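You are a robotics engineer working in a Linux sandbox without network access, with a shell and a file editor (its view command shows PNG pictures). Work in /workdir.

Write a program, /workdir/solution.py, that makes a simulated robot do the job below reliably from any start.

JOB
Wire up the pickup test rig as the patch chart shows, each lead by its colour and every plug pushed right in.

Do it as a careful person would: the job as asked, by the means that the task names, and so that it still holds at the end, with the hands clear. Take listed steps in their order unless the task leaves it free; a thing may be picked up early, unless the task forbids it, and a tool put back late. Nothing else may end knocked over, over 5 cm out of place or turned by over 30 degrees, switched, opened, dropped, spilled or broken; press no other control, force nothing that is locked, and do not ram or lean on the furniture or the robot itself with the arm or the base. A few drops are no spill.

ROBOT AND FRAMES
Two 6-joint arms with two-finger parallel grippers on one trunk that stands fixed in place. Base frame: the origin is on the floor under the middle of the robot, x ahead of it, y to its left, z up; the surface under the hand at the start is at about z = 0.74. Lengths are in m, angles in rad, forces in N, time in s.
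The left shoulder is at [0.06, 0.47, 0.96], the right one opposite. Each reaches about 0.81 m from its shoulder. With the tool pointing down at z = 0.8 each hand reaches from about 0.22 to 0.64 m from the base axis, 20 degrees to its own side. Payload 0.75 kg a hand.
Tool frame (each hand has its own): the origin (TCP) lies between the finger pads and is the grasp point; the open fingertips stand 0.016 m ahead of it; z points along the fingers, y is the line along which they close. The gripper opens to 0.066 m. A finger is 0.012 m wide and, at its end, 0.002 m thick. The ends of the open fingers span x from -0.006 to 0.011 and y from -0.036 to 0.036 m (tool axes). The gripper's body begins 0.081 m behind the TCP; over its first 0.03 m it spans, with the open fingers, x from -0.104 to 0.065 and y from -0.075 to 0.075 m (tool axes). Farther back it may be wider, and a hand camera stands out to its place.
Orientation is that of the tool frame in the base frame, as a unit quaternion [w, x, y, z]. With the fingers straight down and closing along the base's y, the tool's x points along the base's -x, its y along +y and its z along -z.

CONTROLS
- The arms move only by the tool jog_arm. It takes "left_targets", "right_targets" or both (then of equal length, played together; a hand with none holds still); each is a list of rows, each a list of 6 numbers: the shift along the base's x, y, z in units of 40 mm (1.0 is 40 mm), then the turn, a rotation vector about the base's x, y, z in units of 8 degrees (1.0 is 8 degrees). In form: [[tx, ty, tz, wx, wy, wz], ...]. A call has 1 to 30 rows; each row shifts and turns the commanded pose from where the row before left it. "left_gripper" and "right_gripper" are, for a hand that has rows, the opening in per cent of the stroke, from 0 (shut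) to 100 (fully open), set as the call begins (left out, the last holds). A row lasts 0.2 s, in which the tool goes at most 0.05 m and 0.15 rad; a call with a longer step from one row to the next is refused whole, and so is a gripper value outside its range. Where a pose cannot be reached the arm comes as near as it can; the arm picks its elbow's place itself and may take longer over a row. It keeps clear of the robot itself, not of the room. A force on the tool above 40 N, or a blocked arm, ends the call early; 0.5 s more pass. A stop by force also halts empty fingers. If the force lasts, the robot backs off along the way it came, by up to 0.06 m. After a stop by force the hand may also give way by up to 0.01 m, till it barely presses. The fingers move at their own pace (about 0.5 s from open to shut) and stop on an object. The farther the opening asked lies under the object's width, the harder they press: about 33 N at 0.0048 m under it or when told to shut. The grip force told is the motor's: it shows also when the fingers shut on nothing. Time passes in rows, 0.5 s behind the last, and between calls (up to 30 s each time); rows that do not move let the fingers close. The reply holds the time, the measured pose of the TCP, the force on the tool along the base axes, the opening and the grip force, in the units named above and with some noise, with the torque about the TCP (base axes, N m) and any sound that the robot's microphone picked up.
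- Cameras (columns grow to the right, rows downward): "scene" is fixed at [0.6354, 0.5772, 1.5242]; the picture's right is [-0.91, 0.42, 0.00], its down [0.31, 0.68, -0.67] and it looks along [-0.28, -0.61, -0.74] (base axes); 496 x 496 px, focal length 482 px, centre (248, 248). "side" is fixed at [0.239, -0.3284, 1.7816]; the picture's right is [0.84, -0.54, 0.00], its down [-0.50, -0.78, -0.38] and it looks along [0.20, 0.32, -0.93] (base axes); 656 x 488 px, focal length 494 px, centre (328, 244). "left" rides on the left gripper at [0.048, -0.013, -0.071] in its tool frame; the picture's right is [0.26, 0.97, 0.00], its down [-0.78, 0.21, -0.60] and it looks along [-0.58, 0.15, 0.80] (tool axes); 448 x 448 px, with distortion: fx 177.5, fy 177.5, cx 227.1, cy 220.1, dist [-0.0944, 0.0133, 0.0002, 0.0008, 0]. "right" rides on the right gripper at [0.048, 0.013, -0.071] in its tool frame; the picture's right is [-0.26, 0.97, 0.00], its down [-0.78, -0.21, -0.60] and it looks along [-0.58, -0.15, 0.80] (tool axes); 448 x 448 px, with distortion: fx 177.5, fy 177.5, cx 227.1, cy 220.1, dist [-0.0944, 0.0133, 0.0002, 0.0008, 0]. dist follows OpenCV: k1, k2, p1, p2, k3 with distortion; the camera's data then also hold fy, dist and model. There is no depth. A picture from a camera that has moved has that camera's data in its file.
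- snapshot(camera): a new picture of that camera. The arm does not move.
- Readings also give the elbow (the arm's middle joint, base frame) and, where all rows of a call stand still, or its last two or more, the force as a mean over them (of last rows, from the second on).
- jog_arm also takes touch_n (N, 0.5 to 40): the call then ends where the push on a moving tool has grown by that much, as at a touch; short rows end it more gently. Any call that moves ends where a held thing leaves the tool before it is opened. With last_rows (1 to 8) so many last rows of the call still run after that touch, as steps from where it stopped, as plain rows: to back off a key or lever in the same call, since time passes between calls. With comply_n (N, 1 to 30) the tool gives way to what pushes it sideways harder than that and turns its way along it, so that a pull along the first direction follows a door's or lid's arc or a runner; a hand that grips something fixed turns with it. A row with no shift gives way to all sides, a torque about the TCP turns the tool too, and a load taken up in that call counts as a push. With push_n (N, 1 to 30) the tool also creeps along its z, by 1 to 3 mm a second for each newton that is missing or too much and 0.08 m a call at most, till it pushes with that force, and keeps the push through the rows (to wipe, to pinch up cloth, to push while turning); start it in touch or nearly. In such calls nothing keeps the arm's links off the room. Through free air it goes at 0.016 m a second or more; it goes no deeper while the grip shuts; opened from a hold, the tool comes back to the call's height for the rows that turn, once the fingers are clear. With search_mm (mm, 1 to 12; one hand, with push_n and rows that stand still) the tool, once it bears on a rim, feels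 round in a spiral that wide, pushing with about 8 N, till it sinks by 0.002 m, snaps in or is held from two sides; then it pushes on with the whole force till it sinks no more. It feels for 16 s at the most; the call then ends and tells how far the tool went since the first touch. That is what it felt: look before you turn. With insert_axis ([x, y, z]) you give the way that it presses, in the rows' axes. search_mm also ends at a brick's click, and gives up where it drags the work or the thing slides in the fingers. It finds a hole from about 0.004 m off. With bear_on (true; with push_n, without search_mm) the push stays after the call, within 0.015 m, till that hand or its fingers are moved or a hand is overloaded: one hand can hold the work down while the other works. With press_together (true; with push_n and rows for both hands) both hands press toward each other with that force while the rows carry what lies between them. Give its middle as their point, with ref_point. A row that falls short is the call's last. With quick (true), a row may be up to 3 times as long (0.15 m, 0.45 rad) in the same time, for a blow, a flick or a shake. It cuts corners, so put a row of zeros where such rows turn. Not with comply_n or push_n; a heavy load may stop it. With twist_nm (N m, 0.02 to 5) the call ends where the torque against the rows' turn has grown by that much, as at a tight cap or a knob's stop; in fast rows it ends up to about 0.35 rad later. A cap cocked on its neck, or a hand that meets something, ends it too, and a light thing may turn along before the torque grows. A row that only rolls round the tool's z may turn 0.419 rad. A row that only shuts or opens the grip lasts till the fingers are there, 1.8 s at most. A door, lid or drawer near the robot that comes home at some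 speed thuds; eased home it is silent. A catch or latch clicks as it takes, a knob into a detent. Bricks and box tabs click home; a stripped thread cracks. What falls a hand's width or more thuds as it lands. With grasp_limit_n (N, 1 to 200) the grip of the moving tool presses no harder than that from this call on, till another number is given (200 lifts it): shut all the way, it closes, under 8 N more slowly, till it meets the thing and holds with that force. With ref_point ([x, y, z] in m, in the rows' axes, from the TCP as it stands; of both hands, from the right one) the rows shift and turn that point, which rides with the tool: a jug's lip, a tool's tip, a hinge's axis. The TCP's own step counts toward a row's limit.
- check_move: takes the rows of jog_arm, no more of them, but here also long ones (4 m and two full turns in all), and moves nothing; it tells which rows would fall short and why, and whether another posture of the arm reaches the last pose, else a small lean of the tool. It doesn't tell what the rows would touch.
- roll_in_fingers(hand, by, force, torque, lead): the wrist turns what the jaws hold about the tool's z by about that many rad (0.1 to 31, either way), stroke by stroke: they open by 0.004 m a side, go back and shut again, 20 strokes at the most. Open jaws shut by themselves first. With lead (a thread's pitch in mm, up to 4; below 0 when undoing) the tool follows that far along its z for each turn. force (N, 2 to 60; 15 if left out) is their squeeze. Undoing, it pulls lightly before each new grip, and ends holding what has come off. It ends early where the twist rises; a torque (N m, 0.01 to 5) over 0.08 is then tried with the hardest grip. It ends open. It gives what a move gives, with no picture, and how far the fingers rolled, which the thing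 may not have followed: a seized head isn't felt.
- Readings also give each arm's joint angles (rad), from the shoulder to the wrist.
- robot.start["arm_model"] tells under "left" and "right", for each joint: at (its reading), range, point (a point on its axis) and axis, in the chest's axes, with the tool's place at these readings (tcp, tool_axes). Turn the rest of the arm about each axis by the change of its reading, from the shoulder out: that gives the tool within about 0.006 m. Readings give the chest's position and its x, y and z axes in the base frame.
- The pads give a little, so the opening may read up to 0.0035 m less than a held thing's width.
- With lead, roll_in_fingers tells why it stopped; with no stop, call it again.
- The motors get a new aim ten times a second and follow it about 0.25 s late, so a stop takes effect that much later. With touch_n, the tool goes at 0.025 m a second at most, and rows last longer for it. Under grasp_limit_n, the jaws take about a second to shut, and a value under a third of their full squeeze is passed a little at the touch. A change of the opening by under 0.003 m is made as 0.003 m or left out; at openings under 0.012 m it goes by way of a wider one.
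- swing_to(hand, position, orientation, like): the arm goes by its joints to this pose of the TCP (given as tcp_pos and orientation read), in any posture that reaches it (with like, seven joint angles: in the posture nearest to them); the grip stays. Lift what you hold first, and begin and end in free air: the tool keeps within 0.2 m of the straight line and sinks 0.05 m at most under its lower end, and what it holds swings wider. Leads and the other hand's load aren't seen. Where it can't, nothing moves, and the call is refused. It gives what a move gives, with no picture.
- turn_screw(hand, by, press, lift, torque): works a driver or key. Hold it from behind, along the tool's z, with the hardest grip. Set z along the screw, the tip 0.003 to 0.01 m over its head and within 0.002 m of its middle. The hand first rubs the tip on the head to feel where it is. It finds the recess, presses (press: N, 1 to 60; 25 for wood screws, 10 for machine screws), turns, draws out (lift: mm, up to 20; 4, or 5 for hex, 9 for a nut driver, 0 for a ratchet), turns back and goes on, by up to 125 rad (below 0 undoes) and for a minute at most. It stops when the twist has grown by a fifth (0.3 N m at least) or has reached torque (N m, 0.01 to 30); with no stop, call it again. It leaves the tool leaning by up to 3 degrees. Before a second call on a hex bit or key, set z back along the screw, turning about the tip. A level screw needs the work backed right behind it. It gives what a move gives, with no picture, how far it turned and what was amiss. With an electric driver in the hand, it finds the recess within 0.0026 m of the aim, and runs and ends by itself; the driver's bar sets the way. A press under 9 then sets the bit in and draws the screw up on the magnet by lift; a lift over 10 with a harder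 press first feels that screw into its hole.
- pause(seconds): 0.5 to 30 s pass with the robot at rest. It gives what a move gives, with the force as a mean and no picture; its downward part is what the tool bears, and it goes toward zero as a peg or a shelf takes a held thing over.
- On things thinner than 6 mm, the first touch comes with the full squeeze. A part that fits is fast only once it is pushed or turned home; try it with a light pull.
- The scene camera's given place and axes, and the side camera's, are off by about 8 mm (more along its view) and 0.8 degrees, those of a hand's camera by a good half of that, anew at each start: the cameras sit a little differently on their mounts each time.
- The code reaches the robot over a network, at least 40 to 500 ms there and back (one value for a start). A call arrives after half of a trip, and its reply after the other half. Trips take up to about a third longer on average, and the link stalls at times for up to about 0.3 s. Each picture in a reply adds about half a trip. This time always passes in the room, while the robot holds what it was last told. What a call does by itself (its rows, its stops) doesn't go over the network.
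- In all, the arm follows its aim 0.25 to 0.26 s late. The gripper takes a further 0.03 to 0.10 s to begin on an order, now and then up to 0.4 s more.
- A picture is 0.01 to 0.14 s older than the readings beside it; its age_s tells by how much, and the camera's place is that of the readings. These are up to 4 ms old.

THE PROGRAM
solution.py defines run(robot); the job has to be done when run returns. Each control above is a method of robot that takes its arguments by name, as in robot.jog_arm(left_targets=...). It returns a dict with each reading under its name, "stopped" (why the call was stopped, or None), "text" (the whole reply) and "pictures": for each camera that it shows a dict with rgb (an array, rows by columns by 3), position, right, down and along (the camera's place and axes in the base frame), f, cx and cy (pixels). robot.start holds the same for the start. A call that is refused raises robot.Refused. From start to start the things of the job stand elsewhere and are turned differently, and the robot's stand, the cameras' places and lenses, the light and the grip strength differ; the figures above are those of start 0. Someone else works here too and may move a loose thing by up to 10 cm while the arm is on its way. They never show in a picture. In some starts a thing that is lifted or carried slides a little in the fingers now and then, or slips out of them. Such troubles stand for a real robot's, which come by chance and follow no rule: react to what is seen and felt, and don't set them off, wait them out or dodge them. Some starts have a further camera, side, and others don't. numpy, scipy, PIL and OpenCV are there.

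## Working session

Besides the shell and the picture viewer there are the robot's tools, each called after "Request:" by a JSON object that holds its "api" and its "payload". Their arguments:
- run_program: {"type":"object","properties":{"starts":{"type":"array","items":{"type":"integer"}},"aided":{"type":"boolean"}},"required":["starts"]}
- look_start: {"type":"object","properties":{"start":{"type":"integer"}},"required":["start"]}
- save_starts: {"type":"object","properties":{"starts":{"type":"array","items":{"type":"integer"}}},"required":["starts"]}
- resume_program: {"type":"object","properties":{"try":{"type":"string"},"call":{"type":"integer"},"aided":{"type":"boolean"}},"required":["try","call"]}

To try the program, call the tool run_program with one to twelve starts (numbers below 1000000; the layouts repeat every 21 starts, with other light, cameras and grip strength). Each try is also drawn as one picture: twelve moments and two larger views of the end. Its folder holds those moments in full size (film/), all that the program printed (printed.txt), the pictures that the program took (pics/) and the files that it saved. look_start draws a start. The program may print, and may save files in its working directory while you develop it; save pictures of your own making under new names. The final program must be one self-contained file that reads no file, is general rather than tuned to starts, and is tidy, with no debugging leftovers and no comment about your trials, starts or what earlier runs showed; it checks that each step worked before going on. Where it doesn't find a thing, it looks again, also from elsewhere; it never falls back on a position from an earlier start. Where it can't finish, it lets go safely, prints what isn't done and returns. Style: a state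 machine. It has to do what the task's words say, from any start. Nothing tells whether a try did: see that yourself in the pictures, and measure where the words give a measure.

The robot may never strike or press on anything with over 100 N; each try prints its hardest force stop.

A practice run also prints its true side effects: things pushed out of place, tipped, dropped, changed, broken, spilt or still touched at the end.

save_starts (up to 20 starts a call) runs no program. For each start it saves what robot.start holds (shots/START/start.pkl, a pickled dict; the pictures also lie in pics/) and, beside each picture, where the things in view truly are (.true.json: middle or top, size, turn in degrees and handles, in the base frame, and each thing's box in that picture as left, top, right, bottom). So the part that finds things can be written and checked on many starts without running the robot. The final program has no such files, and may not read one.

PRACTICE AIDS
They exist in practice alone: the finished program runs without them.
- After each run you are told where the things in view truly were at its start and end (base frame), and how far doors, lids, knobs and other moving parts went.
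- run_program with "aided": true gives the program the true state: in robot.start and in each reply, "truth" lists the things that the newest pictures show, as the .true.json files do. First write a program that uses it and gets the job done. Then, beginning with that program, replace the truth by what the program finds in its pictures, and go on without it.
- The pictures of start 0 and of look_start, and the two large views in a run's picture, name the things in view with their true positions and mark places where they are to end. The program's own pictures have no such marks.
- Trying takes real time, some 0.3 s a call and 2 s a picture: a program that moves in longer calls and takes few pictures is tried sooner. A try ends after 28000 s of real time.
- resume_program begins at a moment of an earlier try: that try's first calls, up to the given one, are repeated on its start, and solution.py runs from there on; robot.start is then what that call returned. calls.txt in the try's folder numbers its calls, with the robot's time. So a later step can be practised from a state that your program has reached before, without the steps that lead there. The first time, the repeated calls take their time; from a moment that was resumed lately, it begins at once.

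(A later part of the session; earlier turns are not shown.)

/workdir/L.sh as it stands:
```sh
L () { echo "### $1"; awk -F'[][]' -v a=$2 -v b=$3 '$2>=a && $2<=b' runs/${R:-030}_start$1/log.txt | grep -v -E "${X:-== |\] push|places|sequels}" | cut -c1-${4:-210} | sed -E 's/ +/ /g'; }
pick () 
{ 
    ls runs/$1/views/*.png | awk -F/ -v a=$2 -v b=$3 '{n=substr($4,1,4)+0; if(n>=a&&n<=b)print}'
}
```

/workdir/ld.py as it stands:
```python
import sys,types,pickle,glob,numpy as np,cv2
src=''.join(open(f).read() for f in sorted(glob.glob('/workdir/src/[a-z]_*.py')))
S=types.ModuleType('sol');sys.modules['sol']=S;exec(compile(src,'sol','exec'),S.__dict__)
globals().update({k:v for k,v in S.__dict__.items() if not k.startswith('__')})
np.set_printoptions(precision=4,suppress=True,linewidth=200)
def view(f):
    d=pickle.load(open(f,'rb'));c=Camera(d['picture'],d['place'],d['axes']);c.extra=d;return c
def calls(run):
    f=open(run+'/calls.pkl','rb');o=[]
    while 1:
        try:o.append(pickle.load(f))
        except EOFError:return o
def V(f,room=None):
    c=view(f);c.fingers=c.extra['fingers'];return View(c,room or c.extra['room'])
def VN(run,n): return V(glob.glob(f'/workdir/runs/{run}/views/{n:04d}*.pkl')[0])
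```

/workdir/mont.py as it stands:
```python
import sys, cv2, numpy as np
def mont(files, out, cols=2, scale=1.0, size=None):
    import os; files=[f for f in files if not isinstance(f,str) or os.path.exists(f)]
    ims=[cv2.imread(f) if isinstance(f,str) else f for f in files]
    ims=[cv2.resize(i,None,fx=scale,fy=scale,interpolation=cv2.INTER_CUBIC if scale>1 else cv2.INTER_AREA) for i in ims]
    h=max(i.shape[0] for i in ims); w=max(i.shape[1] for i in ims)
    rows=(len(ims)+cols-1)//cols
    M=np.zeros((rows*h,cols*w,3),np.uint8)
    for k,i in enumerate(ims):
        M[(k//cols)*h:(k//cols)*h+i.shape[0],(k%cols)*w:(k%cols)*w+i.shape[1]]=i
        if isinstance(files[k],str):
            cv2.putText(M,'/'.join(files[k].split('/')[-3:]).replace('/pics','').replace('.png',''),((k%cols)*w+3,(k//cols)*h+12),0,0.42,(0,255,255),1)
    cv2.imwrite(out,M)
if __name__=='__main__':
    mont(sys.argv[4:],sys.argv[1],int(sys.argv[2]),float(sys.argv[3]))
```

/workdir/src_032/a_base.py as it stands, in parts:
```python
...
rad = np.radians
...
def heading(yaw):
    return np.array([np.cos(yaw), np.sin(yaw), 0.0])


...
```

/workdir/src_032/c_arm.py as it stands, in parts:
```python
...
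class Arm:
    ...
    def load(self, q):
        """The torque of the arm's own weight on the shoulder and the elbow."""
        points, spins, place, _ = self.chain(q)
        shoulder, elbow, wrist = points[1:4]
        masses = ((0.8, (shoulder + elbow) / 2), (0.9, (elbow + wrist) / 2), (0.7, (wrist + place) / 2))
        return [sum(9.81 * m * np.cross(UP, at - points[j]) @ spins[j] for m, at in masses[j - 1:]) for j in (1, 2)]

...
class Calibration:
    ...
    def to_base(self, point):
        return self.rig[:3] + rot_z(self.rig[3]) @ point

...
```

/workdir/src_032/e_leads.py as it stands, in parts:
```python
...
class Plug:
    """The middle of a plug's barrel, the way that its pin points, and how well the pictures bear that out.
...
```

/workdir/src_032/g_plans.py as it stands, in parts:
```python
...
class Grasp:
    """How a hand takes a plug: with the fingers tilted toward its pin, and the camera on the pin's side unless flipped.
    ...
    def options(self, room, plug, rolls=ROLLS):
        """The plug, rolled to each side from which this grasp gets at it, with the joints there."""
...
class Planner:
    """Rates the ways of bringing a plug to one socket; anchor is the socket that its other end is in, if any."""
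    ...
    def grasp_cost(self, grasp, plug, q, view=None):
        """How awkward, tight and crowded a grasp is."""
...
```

View /tmp/m.png

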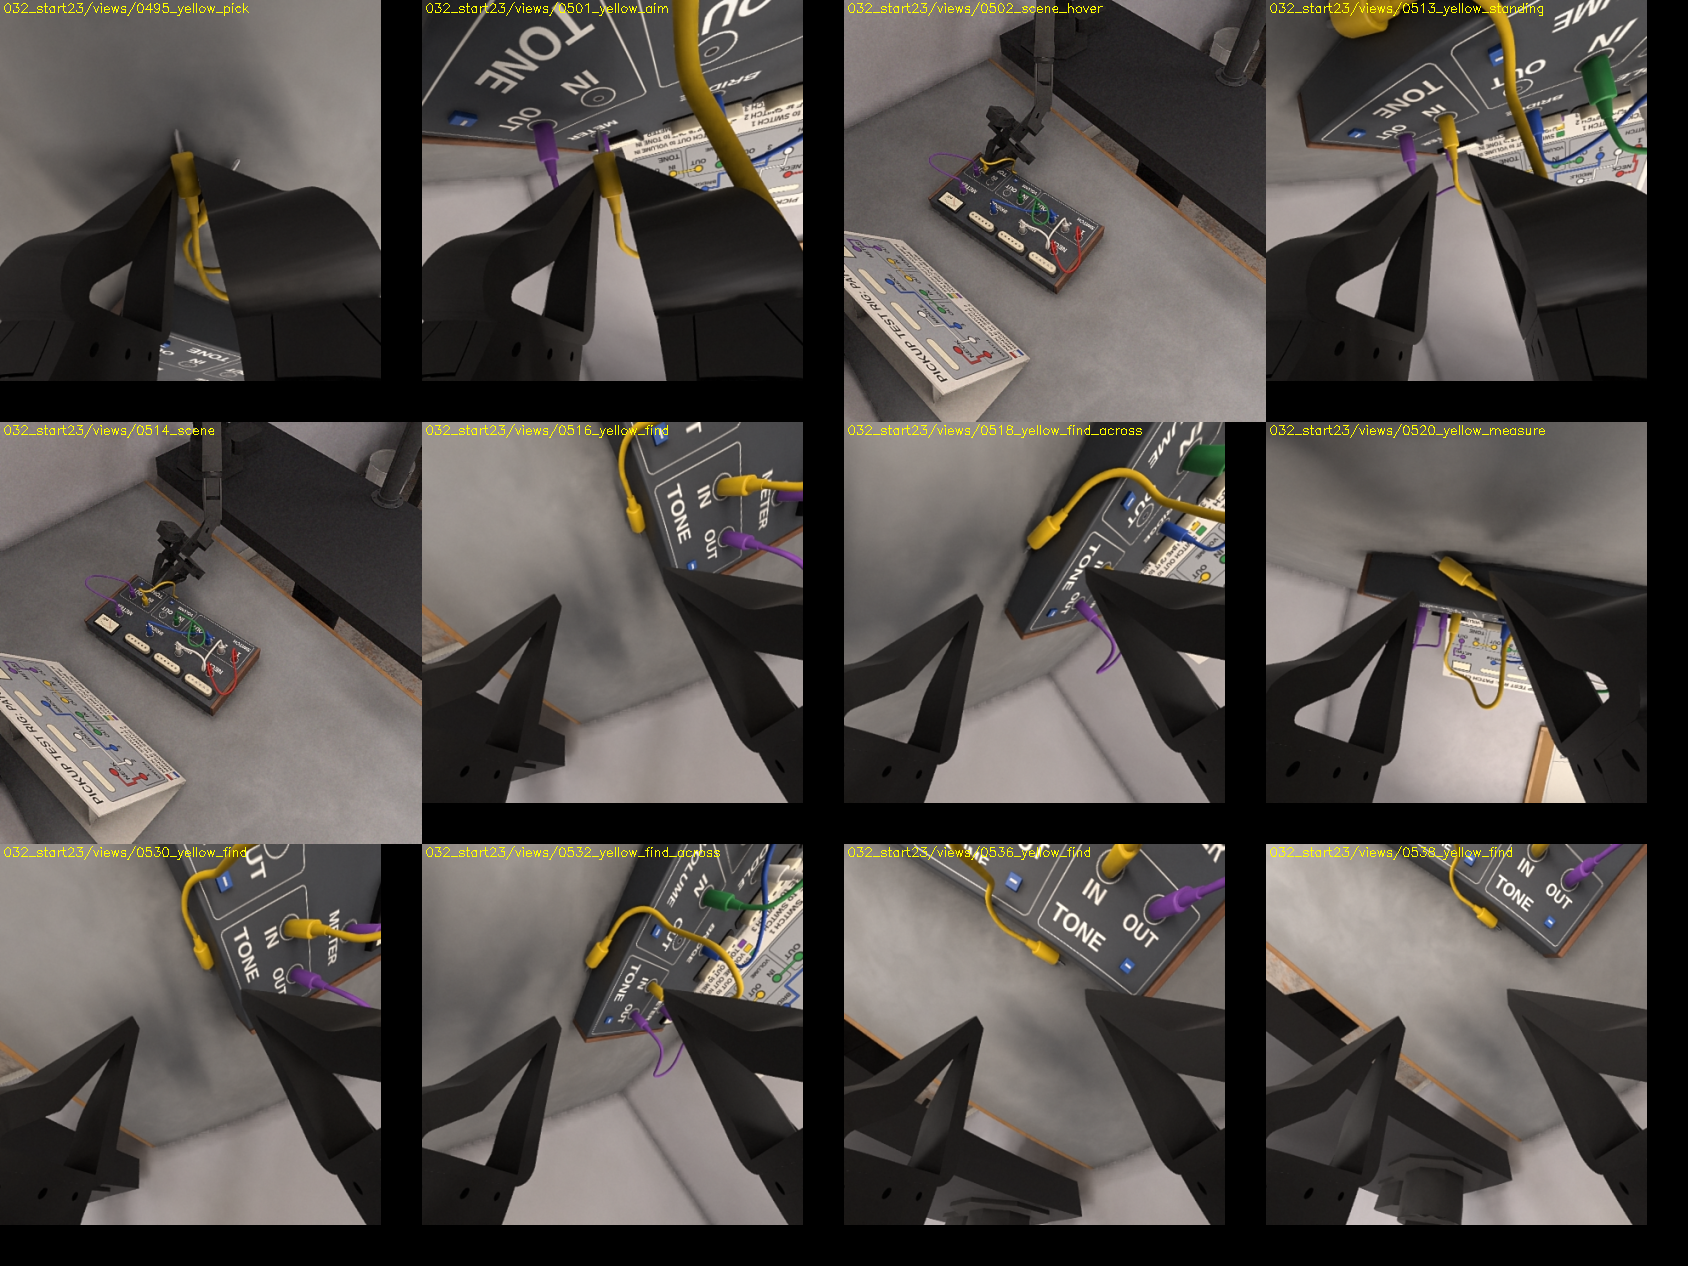

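View /tmp/m2.png

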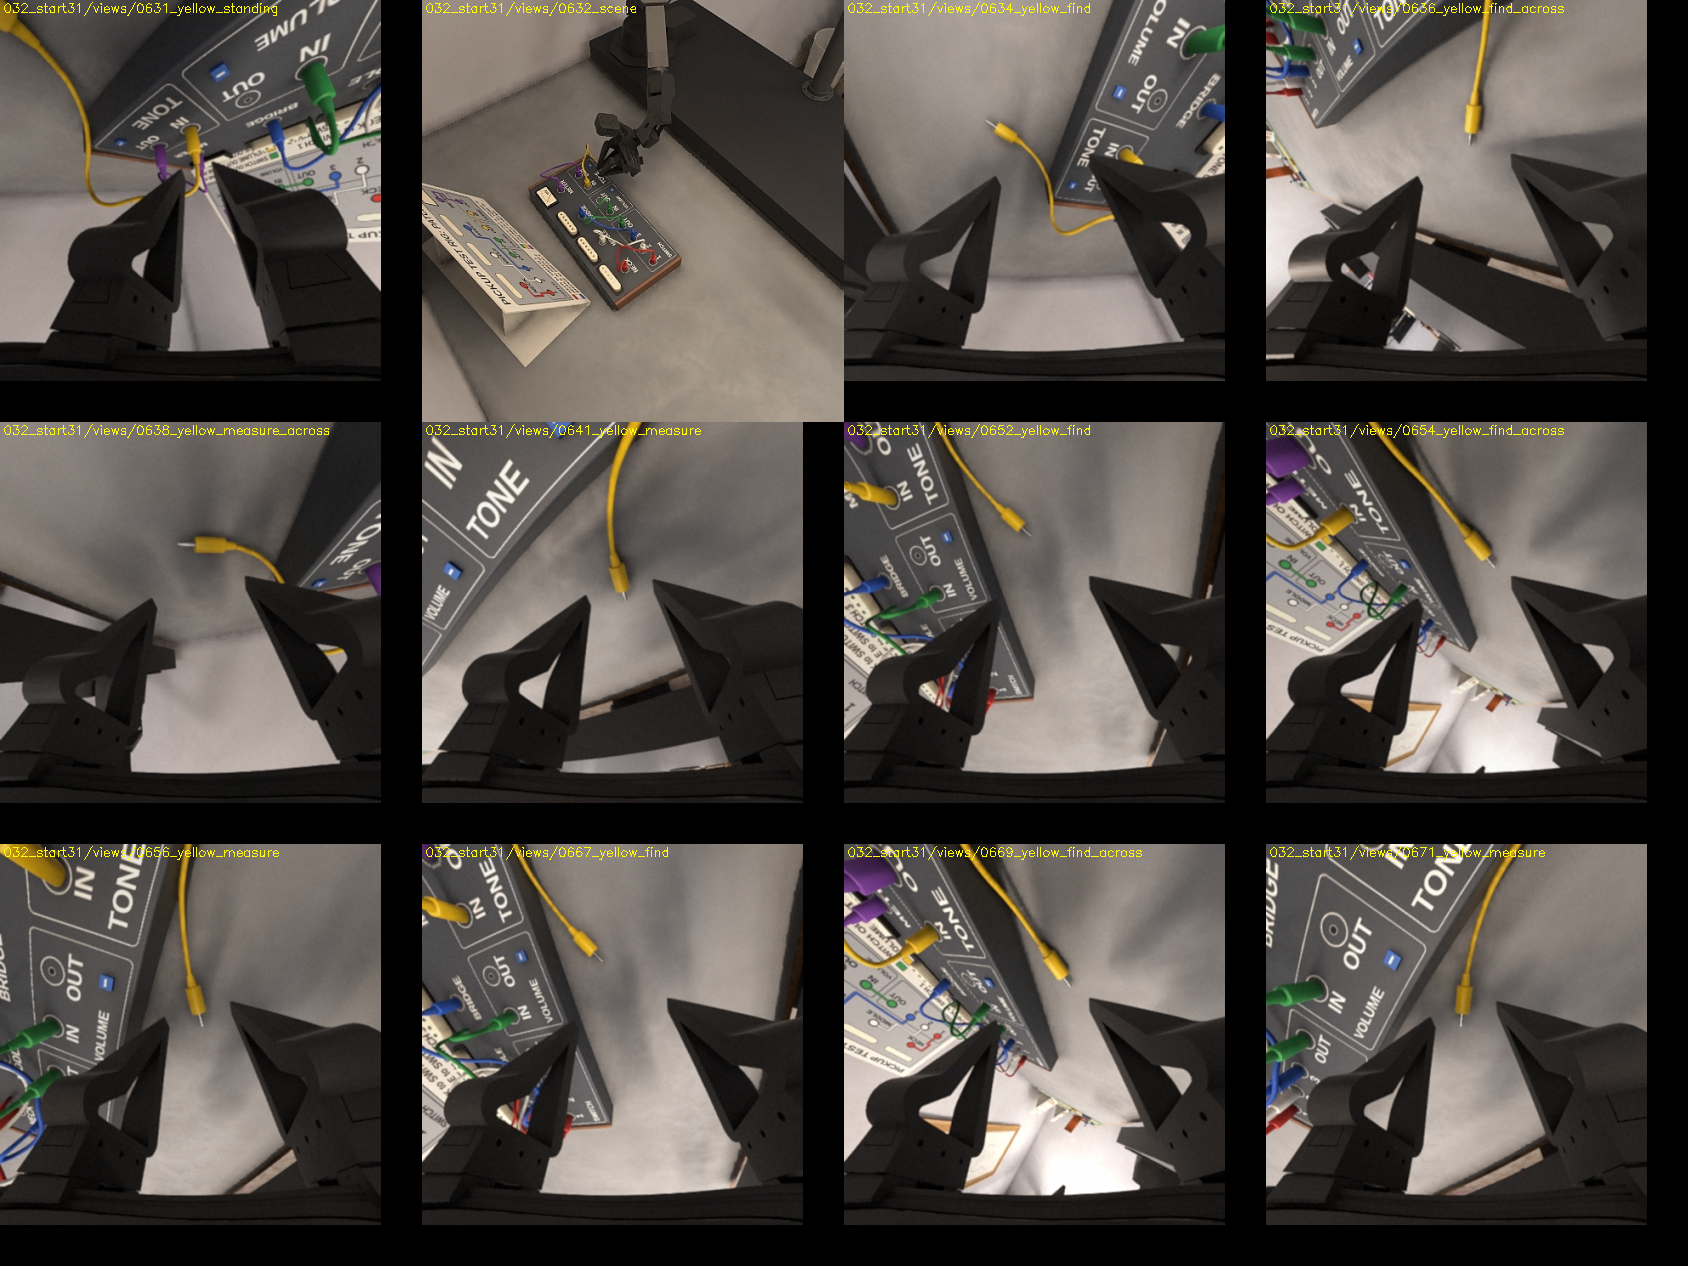

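```bash
cd /workdir; . L.sh; pick 032_start31 690 880 | tr '\n' ' ' | sed 's#runs/032_start31/views/##g'; python3 - <<'E'
import cv2,glob,sys
sys.path.insert(0,'/workdir')
from mont import mont
a=cv2.imread(sorted(glob.glob('runs/032_start31/film/*'))[-1]);print(a.shape)
v='runs/032_start31/views/'
b=cv2.imread(v+'0632_scene.png')[130:290,110:270];b=cv2.resize(b,None,fx=3,fy=3,interpolation=cv2.INTER_CUBIC)
mont([b]+sorted(glob.glob(v+'07[23]*.png'))[:5]+[cv2.resize(a,(480,int(480*a.shape[0]/a.shape[1])))],'/tmp/m.png',4)
E
```

```text
0697_yellow_find.png 0699_yellow_find_across.png 0701_yellow_measure.png 0713_yellow_find.png 0715_yellow_find_across.png 0717_yellow_measure_across.png 0719_yellow_measure.png 0731_yellow_find.png 0733_yellow_find_across.png 0735_yellow_measure_across.png 0737_yellow_measure.png 0741_yellow_find.png 0744_yellow_find_across.png 0746_yellow_measure_across.png 0748_yellow_measure.png 0760_yellow_find.png 0762_yellow_find_across.png 0764_yellow_measure.png 0775_yellow_find.png 0777_yellow_find_across.png 0779_yellow_measure_across.png 0781_yellow_measure.png 0792_yellow_find.png 0794_yellow_find_across.png 0796_yellow_measure_across.png 0798_yellow_measure.png 0809_yellow_find.png 0811_yellow_find_across.png 0814_yellow_measure_across.png 0816_yellow_measure.png 0829_yellow_find.png 0831_yellow_find_across.png 0833_yellow_measure.png 0844_yellow_find.png 0846_yellow_find_across.png 0848_yellow_measure.png 0859_yellow_find.png 0861_yellow_find_across.png 0863_yellow_measure.png (400, 640, 3)
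```

View /tmp/m.png

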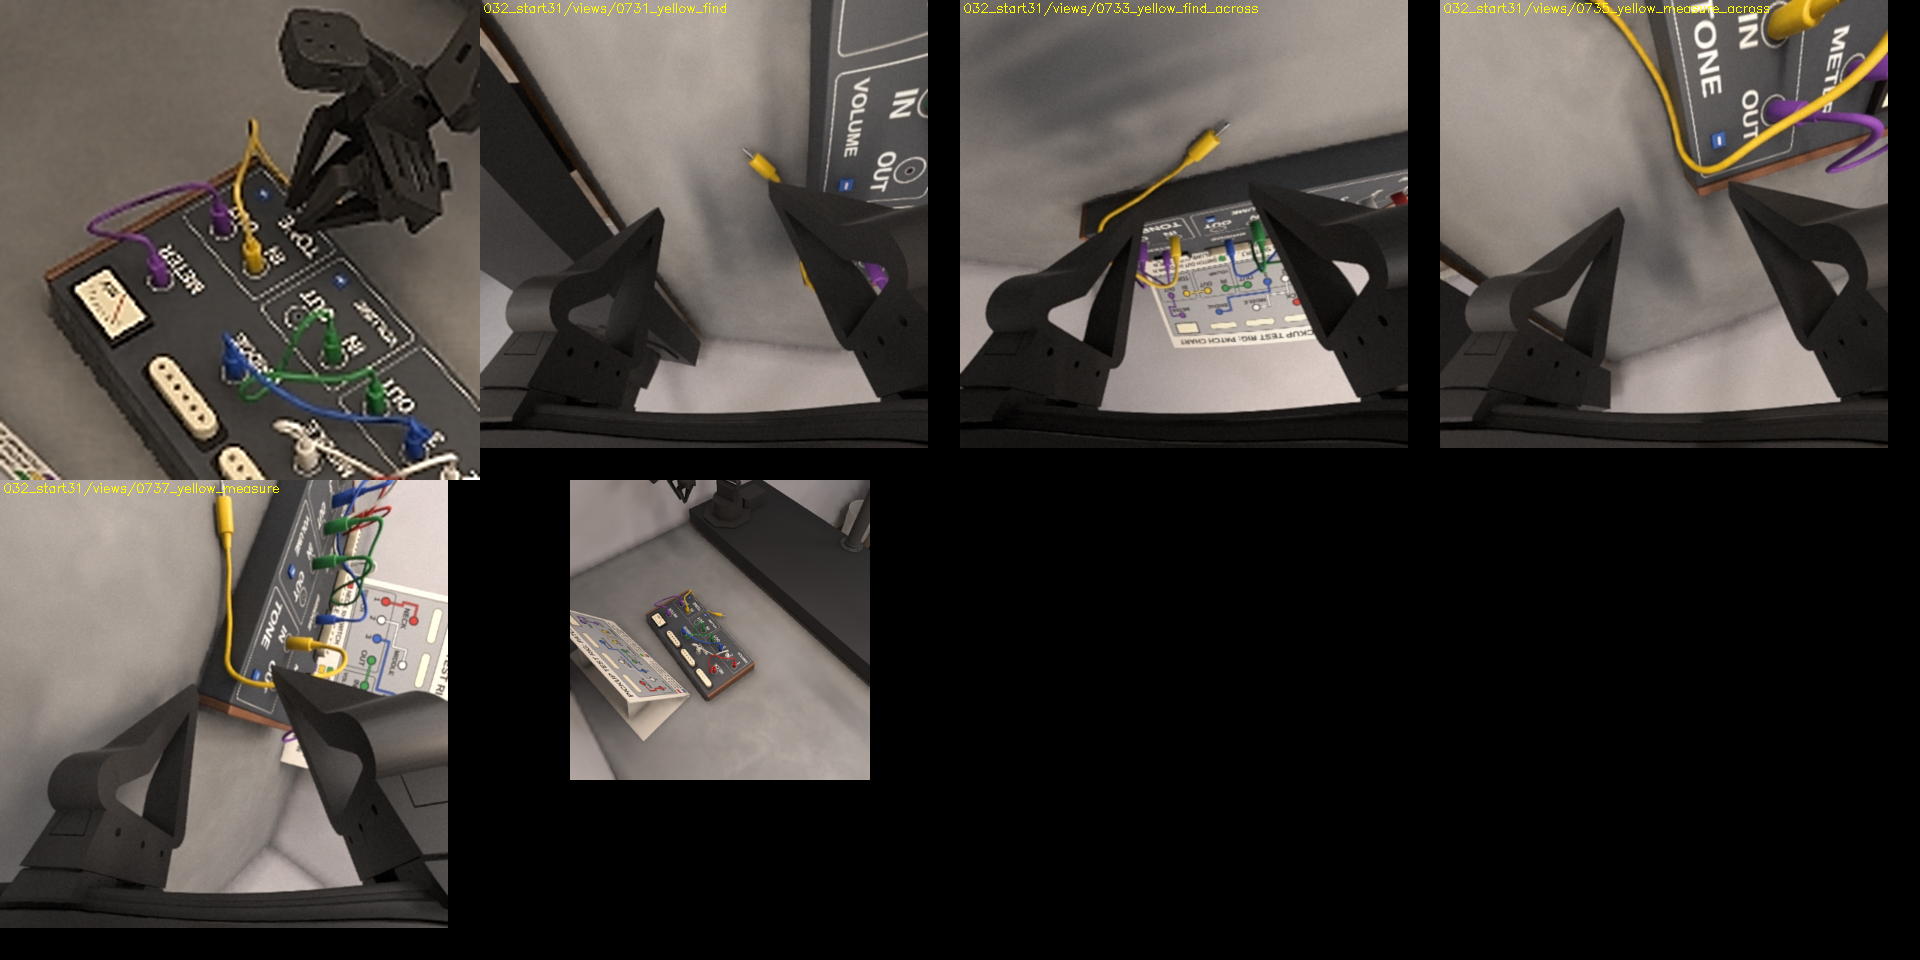

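```bash
cd /workdir; ls runs/032_start31/ck | sort -n | tail -32 | tr '\n' ' '; ls runs/032_start23/ck | sort -n | tail -24 | tr '\n' ' '; cat > t45.py <<'E'
from ld import *
S.say=lambda *a:None
l,job,state=pickle.load(open('runs/032_start31/ck/650.pkl','rb')) if glob.glob('runs/032_start31/ck/650.pkl') else pickle.load(open(sorted(glob.glob('runs/032_start31/ck/6[45]*.pkl'))[-1],'rb'))
room=job.room
P=Planner(room,job.arms,'VOLUME OUT','TONE IN',lambda:0)
print([(g.arm.name,round(np.degrees(g.tilt)),round(c,1)) for g,c in P.direct_grasps])
for x in (-0.115,-0.135,-0.165,-0.2):
  for skews in ((0,),(0.35,-0.35),(0.7,-0.7)):
    row=[]
    for yaw in range(-180,180,20):
        plug=Plug(room.to_base((x,-0.056,-0.036)),heading(room.yaw+rad(yaw)))
        c=[cost+P.grasp_cost(g2,r,q) for g,cost in P.direct_grasps for sk in skews for g2 in [Grasp(g.arm,g.tilt,skew=sk)] for r,q in g2.options(room,plug)]
        row.append(f'{min(c):4.1f}' if c else '  - ')
    print(x,skews[0],' '.join(row))
print('        ',' '.join(f'{y:4d}' for y in range(-180,180,20)))
E
python3 t45.py
```

```text
695.pkl 706.pkl 707.pkl 711.pkl 724.pkl 725.pkl 729.pkl 739.pkl 753.pkl 754.pkl 758.pkl 768.pkl 769.pkl 773.pkl 785.pkl 786.pkl 790.pkl 802.pkl 803.pkl 807.pkl 821.pkl 822.pkl 826.pkl 837.pkl 838.pkl 842.pkl 852.pkl 853.pkl 857.pkl 867.pkl 868.pkl 872.pkl 476.pkl 477.pkl 484.pkl 495.pkl 496.pkl 500.pkl 514.pkl 525.pkl 528.pkl 534.pkl 551.pkl 554.pkl 583.pkl 599.pkl 617.pkl 633.pkl 650.pkl 667.pkl 680.pkl 697.pkl 715.pkl 745.pkl 751.pkl 766.pkl [('right', 42, np.float64(0.7)), ('left', 32, np.float64(3.1)), ('right', 32, np.float64(1.3)), ('right', 22, np.float64(2.0)), ('left', 37, np.float64(3.1)), ('right', 37, np.float64(1.0)), ('right', 47, np.float64(1.2)), ('left', 27, np.float64(3.2)),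 ('right', 27, np.float64(1.6)), ('right', 52, np.float64(1.7))]
-0.115 0   -    -    -    -    -    -    -   1.1  1.1  1.3  1.4  1.7   -    -    -    -    -    - 
-0.115 0.35   -    -    -    -    -    -   1.4  1.2  1.1  1.1  1.5  1.3  1.5   -    -    -    -    - 
-0.115 0.7   -    -    -    -    -   1.3  1.4  1.4  1.3  1.4  1.3  1.1  1.1  1.4   -    -    -    - 
-0.135 0   -    -    -    -    -   2.1  1.6  1.1  1.1  1.3  1.4  1.6  1.6  1.7   -    -    -    - 
-0.135 0.35   -    -    -    -   1.9  1.6  1.4  1.3  1.1  1.1  1.4  1.3  1.4  1.4  1.5   -    -    - 
-0.135 0.7   -    -    -    -   1.4  1.2  1.4  1.4  1.3  1.4  1.2  1.1  1.1  1.3  1.3   -    -    - 
-0.165 0  4.9   -    -   4.6  2.0  1.8  1.5  1.2  1.9  2.1  2.2  1.5  1.4  1.5  1.3  3.5   -    - 
-0.165 0.35   -   5.0  4.5  1.9  1.6  1.4  1.4  1.3  1.2  2.0  1.4  1.4  1.3  1.3  1.3  1.2  3.5  4.8
-0.165 0.7   -   4.5  1.9  1.6  1.3  1.1  1.7  1.6  1.4  1.3  1.3  1.5  1.6  1.2  1.2  1.1  1.1  3.5
-0.2 0  4.6  6.7  5.3  2.7  1.7  1.6  1.4  2.4   -    -    -   2.7  1.5  1.3  1.2  1.6  3.9  5.2
-0.2 0.35  5.2  4.9  2.7  1.6  1.5  1.3  1.6  1.2  2.2   -   2.8  1.6  1.4  1.3  1.1  1.1  1.6  3.9
-0.2 0.7  3.9  2.7  1.6  1.4  1.2  2.2  1.8  1.5  1.3  2.4  1.5  1.4  1.5  1.6  1.4  1.1  1.1  1.6
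         -180 -160 -140 -120 -100  -80  -60  -40  -20    0   20   40   60   80  100  120  140  160
```

```bash
cd /workdir && wc -l src/*.py && cat src/g_plans.py
```

```text
   137 src/a_base.py
   153 src/b_panel.py
   397 src/c_arm.py
   150 src/d_room.py
    75 src/dev.py
   319 src/e_leads.py
    52 src/f_chart.py
   292 src/g_plans.py
   658 src/h_job.py
  2233 total
# ---------------------------------------------------------------- plans

GRIP_ALONG = -0.0015
PICK_OPENING, RELEASE_OPENING = 38, 32
DIRECT_TILTS = rad(np.array([42, 32, 22, 37, 47, 27, 52]))
DETOUR_TILTS, DETOUR_SKEWS = rad(np.arange(-45, 46, 15)), (0, -0.35, 0.35, -0.7, 0.7)
ROLLS = rad(np.array(sorted(range(-165, 181, 15), key=abs)))
CORD_REACH = 0.205
HOVER = 0.02
HANG_DROP, HANG_AHEAD = 0.185, 0.035


class Grasp:
    """How a hand takes a plug: with the fingers tilted toward its pin, and the camera on the pin's side unless flipped.

    With a skew the hand stands askew to the plug, which turns to the fingers as they shut.
    """

    def __init__(self, arm, tilt, flipped=False, deeper=0.0, skew=0.0):
        self.arm, self.tilt, self.flipped, self.skew = arm, tilt, flipped, skew
        self.opening = PICK_OPENING + 32 * abs(skew)
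        self.turn = rot_y(tilt) @ rot_z(np.pi * flipped)
        self.point = (0.016 + 0.006 * abs(np.tan(tilt)) - 0.006 / np.cos(tilt)) * UP - deeper * self.turn[2]
        self.held = Plug(self.point - GRIP_ALONG * self.turn[0], self.turn[0], across=self.turn[1])

    def squared(self):
        return Grasp(self.arm, self.tilt, self.flipped) if self.skew else self

    def pose(self, plug):
        axes = plug.axes @ rot_z(self.skew) @ self.turn
        return plug.at(GRIP_ALONG) - axes @ self.point, axes

    def joints(self, room, plug, margin=0.0005):
        """The joints at the grasp and before it, or None where the hand does not get there."""
        place, axes = self.pose(plug)
        if axes[2, 2] > -0.3:
            return None
        shifts = 0.001 * UP - 0.0025 * plug.axes[:, 2], 0.005 * UP - 0.03 * axes[:, 2]
        low, high = (self.arm.inverse(place + shift, axes) for shift in shifts)
        if min(self.arm.slack(low), self.arm.slack(high)) < 0.06 + 10 * margin or abs(low - high).max() > 0.7:
            return None
        if any(room.clearance(self.arm, q, self.opening / 100 * STROKE) < margin for q in (low, high)):
            return None
        return low, high

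    def options(self, room, plug, rolls=ROLLS):
        """The plug, rolled to each side from which this grasp gets at it, with the joints there."""
        for roll in rolls:
            rolled = plug.rolled(roll)
            poses = self.joints(room, rolled)
            if poses:
                yield rolled, poses[0]


def upright(held, yaw):
    """Tool axes that point the held plug straight down, the fingers toward yaw."""
    axes = leaning(yaw, np.arctan2(held.direction[0], held.direction[2]))
    return rot(np.cross(axes @ held.direction, -UP)) @ axes


class Planner:
    """Rates the ways of bringing a plug to one socket; anchor is the socket that its other end is in, if any."""

    def __init__(self, room, arms, socket, anchor, noise):
        self.room, self.arms, self.socket, self.anchor, self.noise = room, arms, socket, anchor, noise
        self.cord_root = None if anchor is None else room.socket(anchor) + 0.034 * UP
        grasps = [Grasp(arm, tilt) for tilt, arm in product(DIRECT_TILTS, arms)]
        ways = [(grasp, self.insertion(grasp.arm, grasp.held)) for grasp in grasps]
        self.direct_grasps = [(grasp, way[0] + 3 * abs(grasp.tilt - DIRECT_TILTS[0])) for grasp, way in ways if way]
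        self.least_cost = min((cost for _, cost in self.direct_grasps), default=10)

    def insertion(self, arm, held, margin=0.001):
        """The cost and the fingers' yaw of the best way to put a held plug into the socket, or None."""
        room, socket, ways, width = self.room, self.socket, [], RELEASE_OPENING / 100 * STROKE
        for turn in rad(np.arange(-90, 121, 7.5)):
            axes = upright(held, room.yaw + turn)
            place = room.socket(socket) - axes @ held.at(PIN_TIP)
            poses = [arm.inverse(place + shift, axes) for shift in (-PIN_LENGTH * UP, HOVER * UP, -0.04 * axes[:, 2])]
            if min(map(arm.slack, poses)) < 0.05 + 10 * margin or np.ptp(poses, axis=0).max() > 0.8:
                continue
            if any(room.clearance(arm, q, width, [socket]) < margin for q in poses):
                continue
            seated = poses[0]
            beside = room.clearance(arm, seated, width, ["rig", socket])
            cost = (0.3 * abs(turn) + 2 * max(0.6 - seated[4], 0) + 2 * max(1.1 - seated[2], 0)
                    + 2 * max(0.3 - arm.slack(seated), 0) + 60 * max(0.012 - beside, 0)
                    + 4 * room.intrusion(arm, seated, width, [socket]))
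            ways.append((cost + self.noise(), room.yaw + turn))
        return min(ways, default=None)

    def grasp_cost(self, grasp, plug, q, view=None):
        """How awkward, tight and crowded a grasp is."""
        room, arm, width = self.room, grasp.arm, grasp.opening / 100 * STROKE
        place, axes = grasp.pose(plug)
        fingers = np.array(list(product((-0.006, 0, 0.006), np.array([-1.25, -1, 1, 1.25]) * width / 2, [0.013])))
        cost = (0.5 * np.arccos(-axes[2, 2]) + 0.5 * abs(plug.axes[2, 1]) + 2 * max(0.3 - arm.slack(q), 0)
                + 60 * max(0.012 - room.clearance(arm, q, width, ["table", "rig"]), 0)
                + 4 * room.intrusion(arm, q, width, [self.anchor]) + 50 * room.snag(arm, q))
        if view:
            cost += 4 * view.clutter(place + fingers @ axes.T) + 3 * (1 - plug.score) + 15 * max(0.8 - plug.score, 0)
        if self.anchor:
            t = np.linspace(0.15, 0.9, 12)[:, None]
            handles = (plug.at(PLUG_TAIL), plug.at(PLUG_TAIL - 0.1), self.cord_root + 0.1 * UP, self.cord_root)
            cord = sum(weight * t ** k * (1 - t) ** (3 - k) * handles[k] for k, weight in enumerate((1, 3, 3, 1)))
            centres, radii = arm.spheres(q, width)
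            cost += 8 * np.maximum(radii + 0.004 - norm(cord[:, None] - centres, axis=2), 0).max(1).sum()
        return cost + self.noise()

    def direct_ways(self, plug, view):
        """Cost, grasp and rolled plug for each way that leads straight into the socket."""
        return [(cost + self.grasp_cost(grasp, rolled, q, view), grasp, rolled, None)
                for grasp, cost in self.direct_grasps for rolled, q in grasp.options(self.room, plug)]

    def deepest(self, grasp, plug):
        """The same grasp with the plug as far between the pads as there is room for, since it holds better so."""
        for deeper in (0.005, 0.0025):
            other = Grasp(grasp.arm, grasp.tilt, deeper=deeper)
            if other.joints(self.room, plug, 0.004) and self.insertion(other.arm, other.held):
                return other
        return grasp

    def effort(self, plug):
        """About what it would cost to take a plug that lay so, and to put it in."""
        grasps = [(grasp, cost) for grasp, cost in self.direct_grasps if grasp.tilt in DIRECT_TILTS[:3]]
        return min([cost + self.grasp_cost(grasp, *option) for grasp, cost in grasps
                    for option in islice(grasp.options(self.room, plug), 1)] + [6])

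    def resting_places(self):
        """Poses in front of the rig in which to leave a plug so that it can be taken for the socket; best first."""
        room, places = self.room, []
        if self.anchor:
            anchor = room.socket(self.anchor)
            passable = ["table", "rig", "trimmer 0", "trimmer 1", self.anchor]
            rows, columns = ((-0.145, 0.7), (-0.17, 0.2)), np.arange(-0.135, 0.14, 0.045)
            for (x, dip), y, swing in product(rows, columns, (-0.9, 0, 0.9)):
                tip = room.to_base((x, y, 0.005 - RIG_HEIGHT))
                direction = np.cos(dip) * rot_z(swing) @ unit((tip - anchor) * (1, 1, 0)) - np.sin(dip) * UP
                plug = Plug(tip - PIN_TIP * direction, direction)
                cord = np.linspace(anchor, plug.at(PLUG_TAIL), 12) * (1, 1, 0) + (anchor[2] + 0.03) * UP
                crowding = 30 * max(0.035 - room.hard.distance(cord, passable).min(), 0)
                if norm(plug.at(PLUG_TAIL) - self.cord_root) < CORD_REACH - 0.02:
                    places.append((crowding + 4 * abs(y - SOCKETS[self.anchor][1]) + 0.3 * abs(swing), plug))
        else:
            for x, y, way in product((-0.155, -0.175), np.arange(-0.27, 0.3, 0.06), (1, -1)):
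                plug = Plug(room.to_base((x, y, PLUG_RADIUS + 0.004 - RIG_HEIGHT)), heading(room.yaw + way * rad(85)))
                places.append((abs(y - SOCKETS[self.socket][1]), plug))
        rated = []
        for cost, plug in places:
            if min(plug.at(PIN_TIP)[0], plug.at(-0.05)[0]) > 0.25:
                flat = Plug(np.r_[plug.middle[:2], room.table + PLUG_RADIUS], heading(plug.yaw))
                likely = [Plug(flat.middle, rot_z(turn) @ flat.direction) for turn in (-0.35, 0.35)] + [plug]
                rated.append((cost + np.mean([self.effort(each) for each in likely]), plug))
        say('places', [(round(c, 1), np.round(room.to_panel(p.middle)[:2] * 1000).tolist()) for c, p in sorted(rated, key=lambda place: place[0])[:5]])
        return [plug for _, plug in sorted(rated, key=lambda place: place[0])]

    def rest_for(self, grasp, places):
        """The first of these places that a grasp can reach, with its rank, or None."""
        for rank, place in enumerate(places):
            for rolled, _ in grasp.options(self.room, place):
                return rank, rolled
        return None

    def indirect_ways(self, plugs, view, colour):
        """Cost, grasp, rolled plug or piece of cord, and resting place for each way to a better place for a lead."""
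        places, ways = self.resting_places(), []
        pieces = [] if self.anchor else view.cord_pieces(colour, plugs)
        for arm, tilt, flipped, skew in product(self.arms, DETOUR_TILTS, (False, True), DETOUR_SKEWS):
            grasp = Grasp(arm, tilt, flipped, skew=skew)
            options = [(0, *option) for plug in plugs for option in grasp.options(self.room, plug)]
            options += [(1.5, *option) for piece in pieces if not skew
                        for option in grasp.options(self.room, piece, [0])]
            rest = options and self.rest_for(grasp.squared(), places)
            for cost, rolled, q in options if rest else ():
                cost += self.grasp_cost(grasp, rolled, q, view) + 0.08 * rest[0] + 0.3 * abs(tilt) + 1.3 * abs(skew)
                ways.append((cost, grasp, rolled, rest[1]))
        return ways


# ---------------------------------------------------------------- putting a plug in

PECKS = np.array([(0, 0), (-1.7, 0), (1.7, 0), (-3.4, 0), (3.4, 0), (0.6, 1.5), (-0.6, -1.5), (5.1, 0), (-5.1, 0),
                  (-1.4, 1.5), (1.4, -1.5), (2.6, 1.5), (-2.6, -1.5)]) / 1000
TWIST = rad(2.5)
PROBES = ((5, 1, 0, 0.0009), (7, 1, 1, 0.0018), (8, 1, 1.5, 0.0025), (9, 1, 2, 0.003), (12, 2, 3, 0.0033))
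PUSHES = ((9, 1, 0), (17, 1, 0), (19, 3, 2), (20, 3, 3), (22, 3, 4), (24, 3, 4))


class Insertion:
    """A held plug's way into the socket at hole, with the fingers toward yaw.

    The plug can topple in the fingers, and then binds in the socket. So the hand is kept over centre as it pushes.
    """

    def __init__(self, arm, held, yaw, hole):
        self.arm, self.yaw, self.hole, self.frame = arm, yaw, hole, rot_z(yaw)
        self.targets = [hole + self.frame[:, :2] @ offset for offset in PECKS]
        self.floors, self.snaps, self.toppled = [0.0], arm.link.snaps, 0.0
        self.hold(held)
        self.approach = Approach(arm, self.axes, self.tip, 0.016 * UP)
        self.settle()

    def hold(self, held):
        self.held, self.axes = held, upright(held, self.yaw)
        self.tip, self.grip = (held.at(along) + self.arm.pin_error for along in (PIN_TIP, GRIP_ALONG))

    def settle(self):
        """Starts a push from where the hand stands."""
        self.centre, self.force, self.trim, self.lean = self.arm.locate(self.grip), np.zeros(3), np.zeros(3), 0.06

    @property
    def depth(self):
        return self.hole[2] - self.arm.locate(self.tip)[2] - np.median(self.floors)

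    @property
    def snapped(self):
        return self.arm.link.snaps > self.snaps

    @property
    def inside(self):
        return self.snapped or self.depth > 0.005

    def press(self, force, twists=0, sway=0):
        """Bears down on the pin, twisting it to and fro so many times, and swaying forth and back with a force."""
        arm, here, forward = self.arm, self.arm.locate(self.grip), self.frame[:, 0]
        behind = np.clip((self.centre - here) @ forward / 0.044, -0.05, 0.05)
        self.lean = np.clip(self.lean + behind, -0.1, 0.15)
        goal, path = np.r_[self.centre[:2], here[2] - 0.0015], [arm.aim]
        shares = np.linspace(0, 1, 8 * twists + 1) if twists else np.zeros(2)
        for share in shares:
            axes = rot(self.trim + TWIST * np.sin(2 * np.pi * twists * share) * UP) @ self.axes
            path.append(arm.inverse(goal - axes @ self.grip, axes, path[-1]))
            if path[-1] is None:
                raise Setback("the push was out of reach")
        before, self.force = self.force, force * ((self.lean + behind) * forward - UP)
        ramp = np.minimum(np.arange(1, len(shares) + 1) / min(len(shares), 3), 1)[:, None]
        forces = before + ramp * (self.force - before) + sway * np.sin(2 * np.pi * shares)[:, None] * forward
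        arm.press(path[1:], forces, arm.locate(self.tip))
        self.trim = np.clip(self.trim + 0.5 * rotvec(self.axes @ arm.pose[1].T) * (1, 1, 0), -0.03, 0.03)
        say('push', force, twists, round(self.force @ forward, 1), sway, 'at', np.round((arm.locate(self.grip) - self.hole) @ self.frame * 1000 - (0, 0, 27.5), 1), 'rot', np.round(np.degrees(rotvec(arm.pose[1] @ self.axes.T)) @ self.frame, 1), np.round(arm.reading('force') @ self.frame), self.snapped, DIAG(arm))

    def ease(self):
        """Takes the load off where the hand stands."""
        self.arm.lag = np.zeros(6)
        self.arm.press([self.arm.joints] * 3, np.outer((0.6, 0.3, 0), self.force), self.arm.locate(self.tip))

    def topple(self, drift):
        """Allows for the plug's turn in the fingers where the hand has drifted forward with the pin standing still."""
        angle = np.sign(drift) * max(abs(drift) - 0.0005, 0) / (PIN_TIP - GRIP_ALONG)
        self.toppled += angle
        if abs(self.toppled) > rad(12):
            raise Setback("the plug has turned in the fingers")
        direction = unit(self.held.direction - angle * self.frame[:, 0] @ self.axes)
        self.hold(Plug(self.held.at(GRIP_ALONG) - GRIP_ALONG * direction, direction, across=self.held.axes[:, 1]))
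        self.approach.axes, self.approach.point = self.axes, self.tip

    def peck(self):
        """Sets the pin down at the next spot; tells whether it went into the socket there."""
        if not self.targets:
            raise Setback("the pin did not find the socket")
        arm, frame, floor = self.arm, self.frame, np.median(self.floors)
        target = self.targets.pop(0)
        goal = target - (floor + 0.003) * UP
        miss = self.approach.line_up(goal, 0.36, lambda miss: (abs(miss @ frame) < (0.001, 0.0008, 0.0015)).all())
        self.approach.glide(goal, (0.27, 0.18, 0.09, 0))
        say('peck', np.round((target - self.hole) @ frame * 1000, 1), self.approach.passes, 'miss', np.round(miss @ frame * 1000, 1), 'at', np.round((arm.locate(self.tip) - self.hole) @ frame * 1000, 1), 'toppled', round(np.degrees(self.toppled), 1))
        self.targets = [other for other in self.targets if norm((other - target + miss)[:2]) > 0.0007]
        landing = arm.locate(self.tip)
        self.settle()
        self.press(4)
        for force, twists, sway, least in PROBES:
            if least < self.depth < 0.0055:
                self.press(force, twists, sway)
            else:
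                break
        drift = (arm.locate(self.tip) - landing) @ frame[:, 0]
        if self.inside:
            self.centre = (self.centre + arm.locate(self.grip)) / 2
            error = (self.centre - self.hole) * (1, 1, 0)
            say('PINERR', arm.name, np.round(error @ frame * 1000, 1), 'drift', round(drift * 1000, 1), 'learnt', np.round(arm.pin_error @ self.axes.T @ frame * 1000, 1), 'pecks', len(self.floors))
            arm.pin_error = arm.pin_error - 0.25 * np.clip(error @ self.axes, -0.0015, 0.0015)
            return True
        self.floors.append(self.depth + floor)
        self.topple(drift)
        return False

    def push(self):
        """Twists the plug in under a growing push, till it snaps home or the fingers slide."""
        for force, twists, sway in PUSHES:
            if self.snapped or not 0.004 < self.depth < 0.0165:
                break
            self.press(force, twists, sway)
        self.ease()
```

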